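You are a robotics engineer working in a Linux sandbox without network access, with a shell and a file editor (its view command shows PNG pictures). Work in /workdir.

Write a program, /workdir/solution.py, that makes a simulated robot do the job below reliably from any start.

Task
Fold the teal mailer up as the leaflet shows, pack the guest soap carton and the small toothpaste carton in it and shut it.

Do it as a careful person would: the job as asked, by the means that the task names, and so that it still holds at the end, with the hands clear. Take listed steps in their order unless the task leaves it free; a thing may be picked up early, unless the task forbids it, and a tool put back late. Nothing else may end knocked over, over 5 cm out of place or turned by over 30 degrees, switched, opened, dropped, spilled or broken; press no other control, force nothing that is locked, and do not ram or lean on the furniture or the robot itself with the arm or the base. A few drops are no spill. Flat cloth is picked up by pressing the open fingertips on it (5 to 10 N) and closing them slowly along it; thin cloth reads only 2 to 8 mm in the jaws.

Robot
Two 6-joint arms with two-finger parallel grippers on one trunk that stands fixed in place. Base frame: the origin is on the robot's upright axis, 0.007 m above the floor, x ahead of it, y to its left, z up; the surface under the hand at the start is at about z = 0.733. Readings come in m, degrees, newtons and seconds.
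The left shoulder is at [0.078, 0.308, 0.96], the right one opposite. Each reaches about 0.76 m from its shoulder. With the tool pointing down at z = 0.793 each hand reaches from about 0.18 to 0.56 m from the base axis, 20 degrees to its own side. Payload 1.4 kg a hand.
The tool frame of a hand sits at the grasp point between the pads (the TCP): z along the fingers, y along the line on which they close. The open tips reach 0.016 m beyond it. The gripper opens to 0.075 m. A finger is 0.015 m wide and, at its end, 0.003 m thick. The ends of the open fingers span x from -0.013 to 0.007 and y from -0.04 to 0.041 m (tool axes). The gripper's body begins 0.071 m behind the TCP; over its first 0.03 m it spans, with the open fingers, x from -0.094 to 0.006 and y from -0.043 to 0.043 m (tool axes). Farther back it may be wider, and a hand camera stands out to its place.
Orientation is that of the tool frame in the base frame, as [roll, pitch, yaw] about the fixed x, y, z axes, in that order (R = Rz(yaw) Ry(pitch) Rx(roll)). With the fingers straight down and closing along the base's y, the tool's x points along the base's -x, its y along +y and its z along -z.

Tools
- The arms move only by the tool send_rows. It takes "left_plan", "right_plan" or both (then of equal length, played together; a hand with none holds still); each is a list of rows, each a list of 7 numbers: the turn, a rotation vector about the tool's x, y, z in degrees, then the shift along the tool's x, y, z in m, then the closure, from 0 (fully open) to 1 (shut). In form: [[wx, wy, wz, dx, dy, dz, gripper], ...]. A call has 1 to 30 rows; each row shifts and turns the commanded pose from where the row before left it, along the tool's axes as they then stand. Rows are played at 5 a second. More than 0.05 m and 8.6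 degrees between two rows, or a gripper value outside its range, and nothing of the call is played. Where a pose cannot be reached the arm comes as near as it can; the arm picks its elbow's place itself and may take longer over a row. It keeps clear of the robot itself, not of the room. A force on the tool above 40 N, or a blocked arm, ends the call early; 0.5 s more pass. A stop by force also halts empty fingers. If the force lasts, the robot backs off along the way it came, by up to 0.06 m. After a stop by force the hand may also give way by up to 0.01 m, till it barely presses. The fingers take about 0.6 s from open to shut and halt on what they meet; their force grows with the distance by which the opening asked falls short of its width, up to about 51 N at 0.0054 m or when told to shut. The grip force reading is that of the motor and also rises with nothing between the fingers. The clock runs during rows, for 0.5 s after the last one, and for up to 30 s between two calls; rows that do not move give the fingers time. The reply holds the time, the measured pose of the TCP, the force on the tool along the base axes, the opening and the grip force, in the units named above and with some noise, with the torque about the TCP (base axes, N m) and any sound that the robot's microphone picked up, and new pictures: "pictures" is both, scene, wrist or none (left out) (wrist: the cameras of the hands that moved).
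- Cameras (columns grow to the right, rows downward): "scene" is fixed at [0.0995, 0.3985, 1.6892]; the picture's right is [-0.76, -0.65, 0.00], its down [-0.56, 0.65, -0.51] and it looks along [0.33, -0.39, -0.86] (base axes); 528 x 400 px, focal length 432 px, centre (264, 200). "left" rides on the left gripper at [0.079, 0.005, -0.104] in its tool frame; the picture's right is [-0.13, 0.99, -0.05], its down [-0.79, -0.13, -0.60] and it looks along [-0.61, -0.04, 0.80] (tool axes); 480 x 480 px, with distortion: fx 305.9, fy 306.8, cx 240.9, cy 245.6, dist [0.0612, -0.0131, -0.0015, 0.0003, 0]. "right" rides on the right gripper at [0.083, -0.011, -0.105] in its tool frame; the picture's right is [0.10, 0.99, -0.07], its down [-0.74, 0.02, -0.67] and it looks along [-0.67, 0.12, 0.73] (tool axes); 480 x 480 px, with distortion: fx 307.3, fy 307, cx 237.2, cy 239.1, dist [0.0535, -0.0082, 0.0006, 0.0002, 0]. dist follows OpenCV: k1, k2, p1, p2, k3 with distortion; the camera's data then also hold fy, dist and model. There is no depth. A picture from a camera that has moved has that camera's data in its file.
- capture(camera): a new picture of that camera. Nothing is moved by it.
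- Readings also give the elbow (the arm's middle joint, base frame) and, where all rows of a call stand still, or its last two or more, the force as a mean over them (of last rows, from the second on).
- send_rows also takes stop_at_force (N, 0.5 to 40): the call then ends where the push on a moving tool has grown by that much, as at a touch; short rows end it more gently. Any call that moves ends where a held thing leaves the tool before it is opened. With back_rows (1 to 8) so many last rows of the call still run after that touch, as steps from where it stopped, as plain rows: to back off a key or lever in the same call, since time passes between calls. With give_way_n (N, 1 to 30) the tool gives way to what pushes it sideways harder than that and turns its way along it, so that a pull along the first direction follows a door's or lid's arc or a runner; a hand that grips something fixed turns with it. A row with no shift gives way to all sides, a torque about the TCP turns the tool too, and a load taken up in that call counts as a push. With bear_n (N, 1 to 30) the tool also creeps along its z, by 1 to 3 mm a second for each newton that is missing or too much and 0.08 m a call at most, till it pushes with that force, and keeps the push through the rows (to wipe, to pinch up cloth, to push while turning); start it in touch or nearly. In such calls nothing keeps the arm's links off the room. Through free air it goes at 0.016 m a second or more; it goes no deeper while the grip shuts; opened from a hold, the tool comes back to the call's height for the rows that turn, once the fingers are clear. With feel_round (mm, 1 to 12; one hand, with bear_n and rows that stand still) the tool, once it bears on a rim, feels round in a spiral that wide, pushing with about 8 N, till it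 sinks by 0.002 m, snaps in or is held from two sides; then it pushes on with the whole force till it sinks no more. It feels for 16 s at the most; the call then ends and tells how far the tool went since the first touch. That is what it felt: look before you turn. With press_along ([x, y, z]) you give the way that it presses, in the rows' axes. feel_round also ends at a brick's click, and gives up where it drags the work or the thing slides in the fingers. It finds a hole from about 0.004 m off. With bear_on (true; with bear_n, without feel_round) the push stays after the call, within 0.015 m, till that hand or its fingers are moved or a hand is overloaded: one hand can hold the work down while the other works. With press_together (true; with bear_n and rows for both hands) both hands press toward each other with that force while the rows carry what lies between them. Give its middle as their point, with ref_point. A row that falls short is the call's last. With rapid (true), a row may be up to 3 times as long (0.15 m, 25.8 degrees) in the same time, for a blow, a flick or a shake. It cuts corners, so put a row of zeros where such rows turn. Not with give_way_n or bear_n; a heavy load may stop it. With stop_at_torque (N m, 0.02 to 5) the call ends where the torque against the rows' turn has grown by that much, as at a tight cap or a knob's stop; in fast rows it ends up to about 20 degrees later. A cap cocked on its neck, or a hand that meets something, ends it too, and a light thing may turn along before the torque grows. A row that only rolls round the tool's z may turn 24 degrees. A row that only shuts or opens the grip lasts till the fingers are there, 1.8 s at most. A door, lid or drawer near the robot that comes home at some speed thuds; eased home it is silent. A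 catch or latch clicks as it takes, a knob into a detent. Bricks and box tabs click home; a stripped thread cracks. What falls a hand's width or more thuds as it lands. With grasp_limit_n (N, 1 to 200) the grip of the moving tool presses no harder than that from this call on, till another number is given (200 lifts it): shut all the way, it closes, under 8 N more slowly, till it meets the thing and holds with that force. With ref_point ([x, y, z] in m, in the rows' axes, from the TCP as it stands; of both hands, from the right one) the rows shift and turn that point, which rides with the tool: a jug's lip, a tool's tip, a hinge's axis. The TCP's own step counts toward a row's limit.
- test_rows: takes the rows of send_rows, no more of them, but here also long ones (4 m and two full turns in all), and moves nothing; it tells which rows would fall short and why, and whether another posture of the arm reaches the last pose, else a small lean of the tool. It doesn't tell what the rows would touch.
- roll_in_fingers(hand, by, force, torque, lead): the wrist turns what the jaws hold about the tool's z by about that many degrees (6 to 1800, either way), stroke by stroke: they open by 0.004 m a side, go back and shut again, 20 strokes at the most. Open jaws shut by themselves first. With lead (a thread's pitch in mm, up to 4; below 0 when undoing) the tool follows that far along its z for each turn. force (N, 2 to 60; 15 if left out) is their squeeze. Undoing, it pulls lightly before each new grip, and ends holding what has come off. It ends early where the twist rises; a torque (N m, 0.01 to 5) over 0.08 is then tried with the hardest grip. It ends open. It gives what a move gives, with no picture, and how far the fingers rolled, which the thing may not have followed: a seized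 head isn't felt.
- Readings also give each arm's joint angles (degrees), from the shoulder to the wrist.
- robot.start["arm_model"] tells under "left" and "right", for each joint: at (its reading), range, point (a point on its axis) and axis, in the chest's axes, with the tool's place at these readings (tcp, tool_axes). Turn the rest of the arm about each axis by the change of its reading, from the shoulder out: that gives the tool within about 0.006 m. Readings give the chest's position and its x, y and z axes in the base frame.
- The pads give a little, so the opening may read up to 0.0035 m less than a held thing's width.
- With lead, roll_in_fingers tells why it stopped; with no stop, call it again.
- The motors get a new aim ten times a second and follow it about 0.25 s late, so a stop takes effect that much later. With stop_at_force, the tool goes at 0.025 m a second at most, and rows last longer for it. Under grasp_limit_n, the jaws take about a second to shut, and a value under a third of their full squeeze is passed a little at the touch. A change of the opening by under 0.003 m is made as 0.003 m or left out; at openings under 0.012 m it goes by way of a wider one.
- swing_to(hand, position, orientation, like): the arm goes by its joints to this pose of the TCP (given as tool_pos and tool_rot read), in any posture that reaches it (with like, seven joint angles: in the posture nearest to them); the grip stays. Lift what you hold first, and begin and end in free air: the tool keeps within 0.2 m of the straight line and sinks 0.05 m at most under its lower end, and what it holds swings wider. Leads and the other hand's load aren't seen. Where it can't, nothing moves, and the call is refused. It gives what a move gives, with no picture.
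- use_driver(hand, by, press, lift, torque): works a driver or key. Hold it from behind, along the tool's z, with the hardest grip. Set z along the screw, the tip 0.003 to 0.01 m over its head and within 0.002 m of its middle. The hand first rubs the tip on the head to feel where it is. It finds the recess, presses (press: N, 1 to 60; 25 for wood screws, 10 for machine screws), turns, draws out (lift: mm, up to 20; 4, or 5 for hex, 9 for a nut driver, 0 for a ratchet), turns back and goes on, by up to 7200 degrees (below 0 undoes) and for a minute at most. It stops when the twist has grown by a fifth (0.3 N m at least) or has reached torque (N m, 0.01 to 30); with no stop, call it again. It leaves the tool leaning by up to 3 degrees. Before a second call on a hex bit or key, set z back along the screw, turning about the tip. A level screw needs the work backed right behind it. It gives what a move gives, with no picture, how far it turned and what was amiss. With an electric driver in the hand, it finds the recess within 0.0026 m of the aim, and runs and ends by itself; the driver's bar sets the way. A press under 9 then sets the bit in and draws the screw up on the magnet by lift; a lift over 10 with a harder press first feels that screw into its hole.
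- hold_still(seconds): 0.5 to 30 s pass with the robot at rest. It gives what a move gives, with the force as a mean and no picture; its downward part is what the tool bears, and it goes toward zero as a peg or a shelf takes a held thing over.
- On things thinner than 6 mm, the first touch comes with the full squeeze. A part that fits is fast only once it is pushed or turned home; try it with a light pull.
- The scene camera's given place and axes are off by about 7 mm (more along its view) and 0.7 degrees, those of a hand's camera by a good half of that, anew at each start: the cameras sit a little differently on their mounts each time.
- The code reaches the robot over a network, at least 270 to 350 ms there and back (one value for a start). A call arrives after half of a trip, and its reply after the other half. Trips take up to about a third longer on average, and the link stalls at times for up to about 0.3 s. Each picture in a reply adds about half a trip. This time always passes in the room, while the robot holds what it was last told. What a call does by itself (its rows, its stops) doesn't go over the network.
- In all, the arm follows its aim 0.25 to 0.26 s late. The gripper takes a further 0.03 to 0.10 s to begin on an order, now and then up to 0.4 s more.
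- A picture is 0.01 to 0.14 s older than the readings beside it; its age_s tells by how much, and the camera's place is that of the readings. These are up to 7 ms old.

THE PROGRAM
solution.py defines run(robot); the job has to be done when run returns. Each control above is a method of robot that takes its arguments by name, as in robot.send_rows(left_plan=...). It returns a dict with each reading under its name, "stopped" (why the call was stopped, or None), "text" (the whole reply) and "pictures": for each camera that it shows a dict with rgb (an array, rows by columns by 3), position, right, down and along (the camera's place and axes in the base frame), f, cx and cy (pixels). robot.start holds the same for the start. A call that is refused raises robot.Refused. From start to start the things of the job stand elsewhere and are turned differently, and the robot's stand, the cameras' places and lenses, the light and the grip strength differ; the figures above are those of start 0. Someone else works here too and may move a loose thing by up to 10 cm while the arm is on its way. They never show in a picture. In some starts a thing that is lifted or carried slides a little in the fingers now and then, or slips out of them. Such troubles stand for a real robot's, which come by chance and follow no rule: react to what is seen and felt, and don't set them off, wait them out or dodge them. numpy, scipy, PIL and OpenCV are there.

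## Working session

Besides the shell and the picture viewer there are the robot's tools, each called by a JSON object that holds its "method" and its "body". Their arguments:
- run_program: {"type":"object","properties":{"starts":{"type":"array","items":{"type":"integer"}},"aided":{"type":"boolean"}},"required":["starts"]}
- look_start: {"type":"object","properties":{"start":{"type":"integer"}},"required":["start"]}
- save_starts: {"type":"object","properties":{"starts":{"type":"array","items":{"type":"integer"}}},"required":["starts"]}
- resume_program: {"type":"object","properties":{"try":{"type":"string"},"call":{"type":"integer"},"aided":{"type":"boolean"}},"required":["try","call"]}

Start 0 reads:
clock: 0.0
left_tool_pos: [0.3717, 0.4497, 0.9475]
left_tool_rot: [179.1, 0.4, -179.3]
left_force: [0.3, -0.1, 0.1]
left_ft_torque: [0.04, 0.01, 0.0]
left_gripper_width: 0.0751
left_finger_force: 0.1
left_joint angles: [-22.6, 24.9, 0.0, 81.5, 72.9, 90.7, -21.9]
left_elbow: [0.181, 0.3499, 1.2]
right_tool_pos: [0.3372, -0.2565, 0.9441]
right_tool_rot: [179.3, 0.0, -179.9]
right_force: [0.7, -0.5, 0.2]
right_ft_torque: [-0.03, 0.02, -0.01]
right_gripper_width: 0.0751
right_finger_force: 0.1
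right_joint angles: [7.4, 11.8, 0.0, 99.7, 68.5, 89.3, 7.2]
right_elbow: [0.1331, -0.2909, 1.2181]
chest position: [0.0, 0.0002, 0.96]
chest axes: [[1.0, 0.0, 0.0], [0.0, 1.0, 0.0], [0.0, 0.0, 1.0]]
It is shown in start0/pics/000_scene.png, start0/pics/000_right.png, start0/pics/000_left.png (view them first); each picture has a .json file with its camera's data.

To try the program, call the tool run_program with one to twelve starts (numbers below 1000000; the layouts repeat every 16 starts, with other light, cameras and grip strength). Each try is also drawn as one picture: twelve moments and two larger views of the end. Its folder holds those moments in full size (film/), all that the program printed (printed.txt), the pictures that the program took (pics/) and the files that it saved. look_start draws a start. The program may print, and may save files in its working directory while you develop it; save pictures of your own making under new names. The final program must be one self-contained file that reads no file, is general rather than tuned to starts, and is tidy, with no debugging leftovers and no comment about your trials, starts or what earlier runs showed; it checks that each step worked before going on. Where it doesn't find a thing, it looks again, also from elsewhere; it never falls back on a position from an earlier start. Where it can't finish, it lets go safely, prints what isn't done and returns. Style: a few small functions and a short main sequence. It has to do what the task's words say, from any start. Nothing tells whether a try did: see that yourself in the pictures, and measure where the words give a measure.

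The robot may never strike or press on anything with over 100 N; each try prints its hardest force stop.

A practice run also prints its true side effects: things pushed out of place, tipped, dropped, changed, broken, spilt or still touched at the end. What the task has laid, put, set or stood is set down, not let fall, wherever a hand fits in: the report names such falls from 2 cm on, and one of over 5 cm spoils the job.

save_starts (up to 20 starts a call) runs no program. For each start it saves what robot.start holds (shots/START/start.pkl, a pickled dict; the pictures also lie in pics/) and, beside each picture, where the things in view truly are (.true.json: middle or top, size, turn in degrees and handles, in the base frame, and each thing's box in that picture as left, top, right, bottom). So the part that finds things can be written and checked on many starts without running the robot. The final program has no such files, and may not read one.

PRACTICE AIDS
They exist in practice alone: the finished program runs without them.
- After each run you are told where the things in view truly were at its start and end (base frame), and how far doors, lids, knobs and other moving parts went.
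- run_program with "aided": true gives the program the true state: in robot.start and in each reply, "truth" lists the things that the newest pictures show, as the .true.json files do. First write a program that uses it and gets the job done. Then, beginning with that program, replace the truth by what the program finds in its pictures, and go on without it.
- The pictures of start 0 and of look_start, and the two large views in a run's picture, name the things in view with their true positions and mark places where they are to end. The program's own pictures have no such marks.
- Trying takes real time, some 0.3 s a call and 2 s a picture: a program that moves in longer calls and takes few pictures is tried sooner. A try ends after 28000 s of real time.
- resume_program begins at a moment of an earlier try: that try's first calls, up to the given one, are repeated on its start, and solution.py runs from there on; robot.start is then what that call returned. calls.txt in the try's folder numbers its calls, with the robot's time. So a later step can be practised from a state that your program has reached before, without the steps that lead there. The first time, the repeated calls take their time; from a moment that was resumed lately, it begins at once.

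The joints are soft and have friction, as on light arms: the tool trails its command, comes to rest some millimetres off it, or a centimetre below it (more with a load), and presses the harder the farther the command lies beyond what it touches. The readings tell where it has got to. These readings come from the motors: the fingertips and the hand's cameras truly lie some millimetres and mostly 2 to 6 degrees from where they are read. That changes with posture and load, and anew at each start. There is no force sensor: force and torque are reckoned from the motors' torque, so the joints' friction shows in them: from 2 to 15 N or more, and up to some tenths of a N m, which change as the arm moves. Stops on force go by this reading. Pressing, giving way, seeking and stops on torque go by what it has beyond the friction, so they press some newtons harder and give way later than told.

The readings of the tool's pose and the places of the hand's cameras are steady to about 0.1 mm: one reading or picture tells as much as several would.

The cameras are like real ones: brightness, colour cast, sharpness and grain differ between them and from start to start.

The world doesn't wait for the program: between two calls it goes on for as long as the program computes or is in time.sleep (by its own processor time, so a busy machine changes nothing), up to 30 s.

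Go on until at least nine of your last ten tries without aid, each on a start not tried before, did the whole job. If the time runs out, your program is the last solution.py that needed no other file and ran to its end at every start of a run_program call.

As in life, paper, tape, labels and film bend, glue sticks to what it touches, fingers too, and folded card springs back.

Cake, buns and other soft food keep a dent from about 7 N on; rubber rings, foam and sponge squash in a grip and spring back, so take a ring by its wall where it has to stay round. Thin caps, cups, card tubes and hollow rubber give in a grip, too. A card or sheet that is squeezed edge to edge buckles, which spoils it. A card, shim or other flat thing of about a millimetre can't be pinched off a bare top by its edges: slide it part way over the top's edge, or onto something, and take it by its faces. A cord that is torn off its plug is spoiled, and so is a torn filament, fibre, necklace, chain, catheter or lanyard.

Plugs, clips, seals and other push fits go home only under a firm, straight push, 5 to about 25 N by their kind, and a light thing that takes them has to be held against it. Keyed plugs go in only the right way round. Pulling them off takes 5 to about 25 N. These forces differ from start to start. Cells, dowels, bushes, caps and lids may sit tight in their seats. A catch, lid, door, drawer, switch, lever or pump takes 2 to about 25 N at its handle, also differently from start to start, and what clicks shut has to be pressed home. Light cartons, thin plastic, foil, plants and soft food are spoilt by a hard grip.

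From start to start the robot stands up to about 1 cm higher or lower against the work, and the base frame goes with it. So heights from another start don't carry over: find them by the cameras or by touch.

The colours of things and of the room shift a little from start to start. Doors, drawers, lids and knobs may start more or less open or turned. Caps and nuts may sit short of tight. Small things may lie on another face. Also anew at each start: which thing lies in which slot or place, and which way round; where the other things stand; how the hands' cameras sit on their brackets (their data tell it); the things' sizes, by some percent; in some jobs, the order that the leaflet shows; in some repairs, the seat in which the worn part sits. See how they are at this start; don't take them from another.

```bash
cd /workdir; ls -laR . | head -50; cat start0/pics/*.json
```

```text
.:
total 16
drwxr-xr-x  4 agent agent 4096 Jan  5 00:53 .
drwxr-xr-x 22 root  root  4096 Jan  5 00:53 ..
drwxr-xr-x  2 agent agent 4096 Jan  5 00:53 pics
drwxr-xr-x  3 agent agent 4096 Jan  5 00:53 start0

./pics:
total 8
drwxr-xr-x 2 agent agent 4096 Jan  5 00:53 .
drwxr-xr-x 4 agent agent 4096 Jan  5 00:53 ..

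./start0:
total 12
drwxr-xr-x 3 agent agent 4096 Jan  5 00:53 .
drwxr-xr-x 4 agent agent 4096 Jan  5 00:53 ..
drwxr-xr-x 2 agent agent 4096 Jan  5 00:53 pics

./start0/pics:
total 884
drwxr-xr-x 2 agent agent   4096 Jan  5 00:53 .
drwxr-xr-x 3 agent agent   4096 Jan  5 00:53 ..
-rw-r--r-- 1 agent agent    276 Jan  1  1970 000_left.json
-rw-r--r-- 1 agent agent 286275 Jan  1  1970 000_left.png
-rw-r--r-- 1 agent agent    276 Jan  1  1970 000_right.json
-rw-r--r-- 1 agent agent 300129 Jan  1  1970 000_right.png
-rw-r--r-- 1 agent agent    197 Jan  1  1970 000_scene.json
-rw-r--r-- 1 agent agent 293073 Jan  1  1970 000_scene.png
{"position": [0.2921, 0.4519, 1.0516], "right": [0.1154, 0.9908, 0.0698], "down": [0.782, -0.134, 0.6087], "along": [0.6125, -0.0156, -0.7903], "f": 305.9, "cx": 240.9, "cy": 245.6, "fy": 306.8, "dist": [0.0612, -0.0131, -0.0015, 0.0003, 0], "model": "radial", "age_s": 0.109}{"position": [0.2543, -0.2687, 1.049], "right": [-0.0992, 0.9916, 0.0829], "down": [0.7361, 0.0171, 0.6766], "along": [0.6696, 0.1281, -0.7316], "f": 307.3, "cx": 237.2, "cy": 239.1, "fy": 307.0, "dist": [0.0535, -0.0082, 0.0006, 0.0002, 0], "model": "radial", "age_s": 0.137}{"position": [0.0995, 0.3985, 1.6892], "right": [-0.7584, -0.6518, 0.0], "down": [-0.56, 0.6515, -0.5118], "along": [0.3336, -0.3881, -0.8591], "f": 432.5, "cx": 264.0, "cy": 200.0, "age_s": 0.127}
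```

View /workdir/start0/pics/000_scene.png

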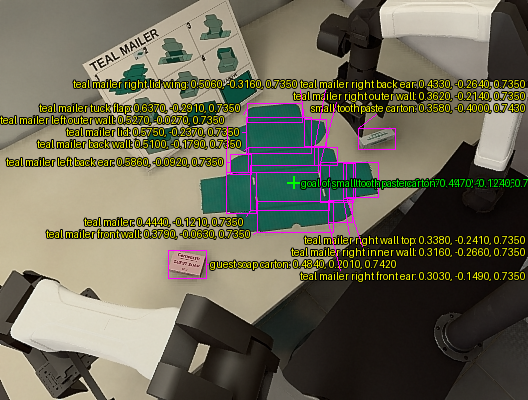

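View /workdir/start0/pics/000_right.png

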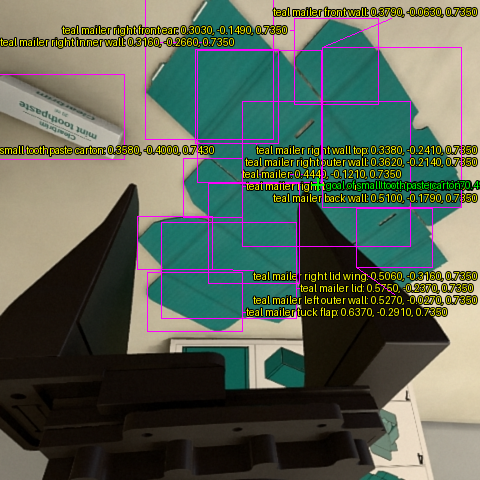

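View /workdir/start0/pics/000_left.png

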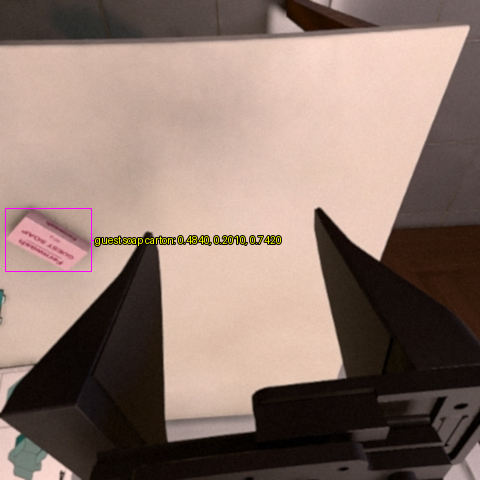

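{"method": "save_starts", "body": {"starts": [0,1,2,3,4,5,6,7,8,9,10,11,12,13,14,15]}}

```text
shots/0: start.pkl, pics/000_scene.true.json, pics/000_right.true.json, pics/000_left.true.json
shots/1: start.pkl, pics/000_scene.true.json, pics/000_right.true.json, pics/000_left.true.json
shots/2: start.pkl, pics/000_scene.true.json, pics/000_right.true.json, pics/000_left.true.json
shots/3: start.pkl, pics/000_scene.true.json, pics/000_right.true.json, pics/000_left.true.json
shots/4: start.pkl, pics/000_scene.true.json, pics/000_right.true.json, pics/000_left.true.json
shots/5: start.pkl, pics/000_scene.true.json, pics/000_right.true.json, pics/000_left.true.json
shots/6: start.pkl, pics/000_scene.true.json, pics/000_right.true.json, pics/000_left.true.json
shots/7: start.pkl, pics/000_scene.true.json, pics/000_right.true.json, pics/000_left.true.json
shots/8: start.pkl, pics/000_scene.true.json, pics/000_right.true.json, pics/000_left.true.json
shots/9: start.pkl, pics/000_scene.true.json, pics/000_right.true.json, pics/000_left.true.json
shots/10: start.pkl, pics/000_scene.true.json, pics/000_right.true.json, pics/000_left.true.json
shots/11: start.pkl, pics/000_scene.true.json, pics/000_right.true.json, pics/000_left.true.json
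shots/12: start.pkl, pics/000_scene.true.json, pics/000_right.true.json, pics/000_left.true.json
shots/13: start.pkl, pics/000_scene.true.json, pics/000_right.true.json, pics/000_left.true.json
shots/14: start.pkl, pics/000_scene.true.json, pics/000_right.true.json, pics/000_left.true.json
shots/15: start.pkl, pics/000_scene.true.json, pics/000_right.true.json, pics/000_left.true.json
```

```bash
cd /workdir; ls -R shots | head -40; nproc; free -g; python3 -V; pip list 2>/dev/null
```

```text
shots:
0
1
10
11
12
13
14
15
2
3
4
5
6
7
8
9

shots/0:
pics
start.pkl

shots/0/pics:
000_left.json
000_left.png
000_left.true.json
000_right.json
000_right.png
000_right.true.json
000_scene.json
000_scene.png
000_scene.true.json

shots/1:
pics
start.pkl

shots/1/pics:
000_left.json
000_left.png
2
               total        used        free      shared  buff/cache   available
Mem:               3           0           3           0           0           3
Swap:              0           0           0
Python 3.13.15
```

```bash
cd /workdir; cat shots/0/pics/000_scene.true.json; echo; python3 -c "
import pickle
d=pickle.load(open('shots/0/start.pkl','rb'))
for k,v in d.items():
    if k=='pictures':
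        for c,p in v.items(): print(c,{a:(b if a!='rgb' else b.shape) for a,b in p.items()})
    else: print(k,v)
import scipy,cv2,numpy,PIL
print(scipy.__version__,cv2.__version__,numpy.__version__,PIL.__version__)
"; python3 -c "import matplotlib; print(matplotlib.__version__)"; which gcc g++
```

```text
{"time_s": 0.0, "things": [{"name": "teal mailer", "centre": [0.444, -0.121, 0.735], "size": [0.186, 0.113, 0.003], "yaw": -132.0, "tilt": 0, "foot_top_z": [0.733, 0.736], "box": [250, 165, 329, 210]}, {"name": "guest soap carton", "centre": [0.484, 0.201, 0.742], "size": [0.074, 0.048, 0.018], "yaw": -151.0, "tilt": 0, "foot_top_z": [0.733, 0.752], "box": [168, 250, 206, 278]}, {"name": "teal mailer inside", "top": [0.447, -0.124, 0.736], "size": [0.142, 0.086], "yaw": -132.0}, {"name": "small toothpaste carton", "centre": [0.358, -0.4, 0.743], "size": [0.1, 0.027, 0.019], "yaw": -116.0, "tilt": 0, "foot_top_z": [0.733, 0.752], "box": [358, 128, 395, 149]}, {"name": "teal mailer right wall top", "centre": [0.338, -0.241, 0.735], "moves": "turns", "axis": [-0.75, 0.66, 0.0], "pivot": [0.341, -0.238, 0.735], "now": 0.0, "shut_open": [90.0, 0.0], "box": [343, 163, 355, 198]}, {"name": "teal mailer right inner wall", "centre": [0.316, -0.266, 0.735], "handles": [[0.3, -0.284, 0.735]], "moves": "turns", "axis": [-0.75, 0.66, 0.0], "pivot": [0.336, -0.243, 0.735], "now": 0.0, "shut_open": [90.0, 0.0], "box": [346, 162, 378, 197]}, {"name": "teal mailer right outer wall", "centre": [0.362, -0.214, 0.735], "moves": "turns", "axis": [-0.75, 0.66, 0.0], "pivot": [0.383, -0.191, 0.735], "now": -0.0, "shut_open": [90.0, 0.0], "box": [320, 162, 353, 202]}, {"name": "teal mailer right back ear", "centre": [0.433, -0.264, 0.735], "handles": [[0.417, -0.276, 0.735]], "moves": "turns",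 "axis": [-0.75, 0.66, 0.0], "pivot": [0.451, -0.247, 0.735], "now": 0.0, "shut_open": [90.0, 0.0], "box": [314, 147, 337, 165]}, {"name": "teal mailer right front ear", "centre": [0.303, -0.149, 0.735], "handles": [[0.293, -0.167, 0.735]], "moves": "turns", "axis": [-0.75, 0.66, 0.0], "pivot": [0.318, -0.129, 0.735], "now": -0.0, "shut_open": [90.0, 0.0], "box": [328, 200, 352, 222]}, {"name": "teal mailer right lid wing", "centre": [0.506, -0.316, 0.735], "handles": [[0.499, -0.34, 0.735]], "moves": "turns", "axis": [-0.75, 0.66, 0.0], "pivot": [0.519, -0.297, 0.735], "now": 0.0, "shut_open": [90.0, 0.0], "box": [304, 119, 326, 146]}, {"name": "teal mailer back wall", "centre": [0.51, -0.179, 0.735], "moves": "turns", "axis": [-0.66, -0.75, 0.0], "pivot": [0.487, -0.158, 0.735], "now": -0.0, "shut_open": [90.0, 0.0], "box": [248, 147, 318, 172]}, {"name": "teal mailer front wall", "centre": [0.379, -0.063, 0.735], "moves": "turns", "axis": [0.66, 0.75, 0.0], "pivot": [0.402, -0.083, 0.735], "now": 0.0, "shut_open": [90.0, 0.0], "box": [257, 201, 333, 232]}, {"name": "teal mailer lid", "centre": [0.575, -0.237, 0.735], "moves": "turns", "axis": [-0.66, -0.75, 0.0], "pivot": [0.534, -0.2, 0.735], "now": -0.0, "shut_open": [90.0, 0.0], "box": [246, 117, 311, 153]}, {"name": "teal mailer left back ear", "centre": [0.586, -0.092, 0.735], "handles": [[0.596, -0.075, 0.735]], "moves": "turns", "axis": [0.75, -0.66, 0.0], "pivot": [0.571, -0.112, 0.735], "now": 0.0, "shut_open": [90.0, 0.0], "box": [230, 154, 251, 174]}, {"name": "teal mailer left outer wall", "centre": [0.527, -0.027, 0.735], "moves": "turns", "axis": [0.75, -0.66, 0.0], "pivot": [0.506, -0.051, 0.735], "now": -0.0, "shut_open": [90.0, 0.0], "box": [226, 172, 256, 213]}, {"name": "teal mailer tuck flap", "centre":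 [0.637, -0.291, 0.735], "handles": [[0.652, -0.305, 0.735]], "moves": "turns", "axis": [-0.66, -0.75, 0.0], "pivot": [0.616, -0.273, 0.735], "now": -0.0, "shut_open": [90.0, 0.0], "box": [247, 103, 302, 122]}]}
stopped None
text clock: 0.0
left_tool_pos: [0.3717, 0.4497, 0.9475]
left_tool_rot: [179.1, 0.4, -179.3]
left_force: [0.3, -0.1, 0.1]
left_ft_torque: [0.04, 0.01, 0.0]
left_gripper_width: 0.0751
left_finger_force: 0.1
left_joint angles: [-22.6, 24.9, 0.0, 81.5, 72.9, 90.7, -21.9]
left_elbow: [0.181, 0.3499, 1.2]
right_tool_pos: [0.3372, -0.2565, 0.9441]
right_tool_rot: [179.3, 0.0, -179.9]
right_force: [0.7, -0.5, 0.2]
right_ft_torque: [-0.03, 0.02, -0.01]
right_gripper_width: 0.0751
right_finger_force: 0.1
right_joint angles: [7.4, 11.8, 0.0, 99.7, 68.5, 89.3, 7.2]
right_elbow: [0.1331, -0.2909, 1.2181]
chest position: [0.0, 0.0002, 0.96]
chest axes: [[1.0, 0.0, 0.0], [0.0, 1.0, 0.0], [0.0, 0.0, 1.0]]
clock 0.0
left_tool_pos [0.3717, 0.4497, 0.9475]
left_tool_rot [179.1, 0.4, -179.3]
left_force [0.3, -0.1, 0.1]
left_ft_torque [0.04, 0.01, 0.0]
left_gripper_width 0.0751
left_finger_force 0.1
left_joint angles [-22.6, 24.9, 0.0, 81.5, 72.9, 90.7, -21.9]
left_elbow [0.181, 0.3499, 1.2]
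right_tool_pos [0.3372, -0.2565, 0.9441]
right_tool_rot [179.3, 0.0, -179.9]
right_force [0.7, -0.5, 0.2]
right_ft_torque [-0.03, 0.02, -0.01]
right_gripper_width 0.0751
right_finger_force 0.1
right_joint angles [7.4, 11.8, 0.0, 99.7, 68.5, 89.3, 7.2]
right_elbow [0.1331, -0.2909, 1.2181]
chest position [0.0, 0.0002, 0.96]
chest axes [[1.0, 0.0, 0.0], [0.0, 1.0, 0.0], [0.0, 0.0, 1.0]]
scene {'position': array([0.0995, 0.3985, 1.6892]), 'right': array([-0.7584, -0.6518,  0.    ]), 'down': array([-0.56  ,  0.6515, -0.5118]), 'along': array([ 0.3336, -0.3881, -0.8591]), 'f': 432.5, 'cx': 264.0, 'cy': 200.0, 'age_s': 0.127, 'rgb': (400, 528, 3)}
right {'position': array([ 0.2543, -0.2687,  1.049 ]), 'right': array([-0.0992,  0.9916,  0.0829]), 'down': array([0.7361, 0.0171, 0.6766]), 'along': array([ 0.6696,  0.1281, -0.7316]), 'f': 307.3, 'cx': 237.2, 'cy': 239.1, 'fy': 307.0, 'dist': array([ 0.0535, -0.0082,  0.0006,  0.0002,  0.    ]), 'model': 'radial', 'age_s': 0.137, 'rgb': (480, 480, 3)}
left {'position': array([0.2921, 0.4519, 1.0516]), 'right': array([0.1154, 0.9908, 0.0698]), 'down': array([ 0.782 , -0.134 ,  0.6087]), 'along': array([ 0.6125, -0.0156, -0.7903]), 'f': 305.9, 'cx': 240.9, 'cy': 245.6, 'fy': 306.8, 'dist': array([ 0.0612, -0.0131, -0.0015,  0.0003,  0.    ]), 'model': 'radial', 'age_s': 0.109, 'rgb': (480, 480, 3)}
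arm_model {'left': {'at': [-22.61, 24.87, 0.01, 81.47, 72.94, 90.71, -21.88], 'range': [[-148.0, 173.0], [-88.0, 118.0], [0.0, 0.0], [2.0, 175.0], [-88.0, 88.0], [2.0, 178.0], [-118.0, 118.0]], 'point': [[0.06, 0.3, -0.0409], [0.0785, 0.3077, 0.0], [0.0785, 0.3077, 0.0], [0.181, 0.3504, 0.2395], [0.4136, 0.4473, 0.2282], [0.4509, 0.4628, 0.1547], [0.4147, 0.4482, 0.1189]], 'axis': [[0.0, 0.0, -1.0], [-0.3845, 0.9231, 0.0], [0.0, 0.0, 0.0], [-0.3845, 0.9231, 0.0], [-0.3845, 0.9231, 0.0], [0.923, 0.3845, 0.0127], [-0.0069, -0.0163, 0.9998]], 'slides': [False, False, False, False, False, False, False], 'tcp': [0.3716, 0.4498, -0.0124], 'tool_axes': [[-0.9999, -0.0128, -0.0071], [-0.0129, 0.9998, 0.0162], [0.0069, 0.0163, -0.9998]]}, 'right': {'at': [7.36, 11.79, 0.0, 99.7, 68.46, 89.29, 7.22], 'range': [[-148.0, 173.0], [-88.0, 118.0], [0.0, 0.0], [2.0, 175.0], [-88.0, 88.0], [2.0, 178.0], [-118.0, 118.0]], 'point': [[0.06, -0.3, -0.0409], [0.0798, -0.2974, 0.0], [0.0798, -0.2974, 0.0], [0.1333, -0.2905, 0.2584], [0.3812, -0.2585, 0.2245], [0.4205, -0.2535, 0.1505], [0.3813, -0.2581, 0.1152]], 'axis': [[0.0, 0.0, 1.0], [-0.128, 0.9918, 0.0], [0.0, 0.0, 0.0], [-0.128, 0.9918, 0.0], [-0.128, 0.9918, 0.0], [-0.9918, -0.128, -0.0009], [-0.0007, 0.0125, -0.9999]], 'slides': [False, False, False, False, False, False, False], 'tcp': [0.3372, -0.2566, -0.0158], 'tool_axes': [[-1.0, -0.0024, 0.0007], [-0.0024, 0.9999, 0.0125], [-0.0007, 0.0125, -0.9999]]}}
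1.16.1 4.12.0 2.3.5 12.3.0Traceback (most recent call last):
  File "<string>", line 1, in <module>
    import matplotlib; print(matplotlib.__version__)
    ^^^^^^^^^^^^^^^^^
ModuleNotFoundError: No module named 'matplotlib'
which: no gcc in (/usr/local/sbin:/usr/local/bin:/usr/sbin:/usr/bin:/sbin:/bin)
which: no g++ in (/usr/local/sbin:/usr/local/bin:/usr/sbin:/usr/bin:/sbin:/bin)
```

```bash
cd /workdir; mkdir -p v; python3 -c "
from PIL import Image
for k in range(4):
    W=Image.new('RGB',(528*2*3//2,400*2*3//2))
    for i in range(4):
        im=Image.open(f'shots/{k*4+i}/pics/000_scene.png').resize((792,600),Image.LANCZOS)
        W.paste(im,((i%2)*792,(i//2)*600))
    W.save(f'v/m{k}.png')
im=Image.open('shots/0/pics/000_scene.png')
im.crop((60,0,400,260)).resize((1360,1040),Image.LANCZOS).save('v/a.png')
"
```

```text
(no output)
```

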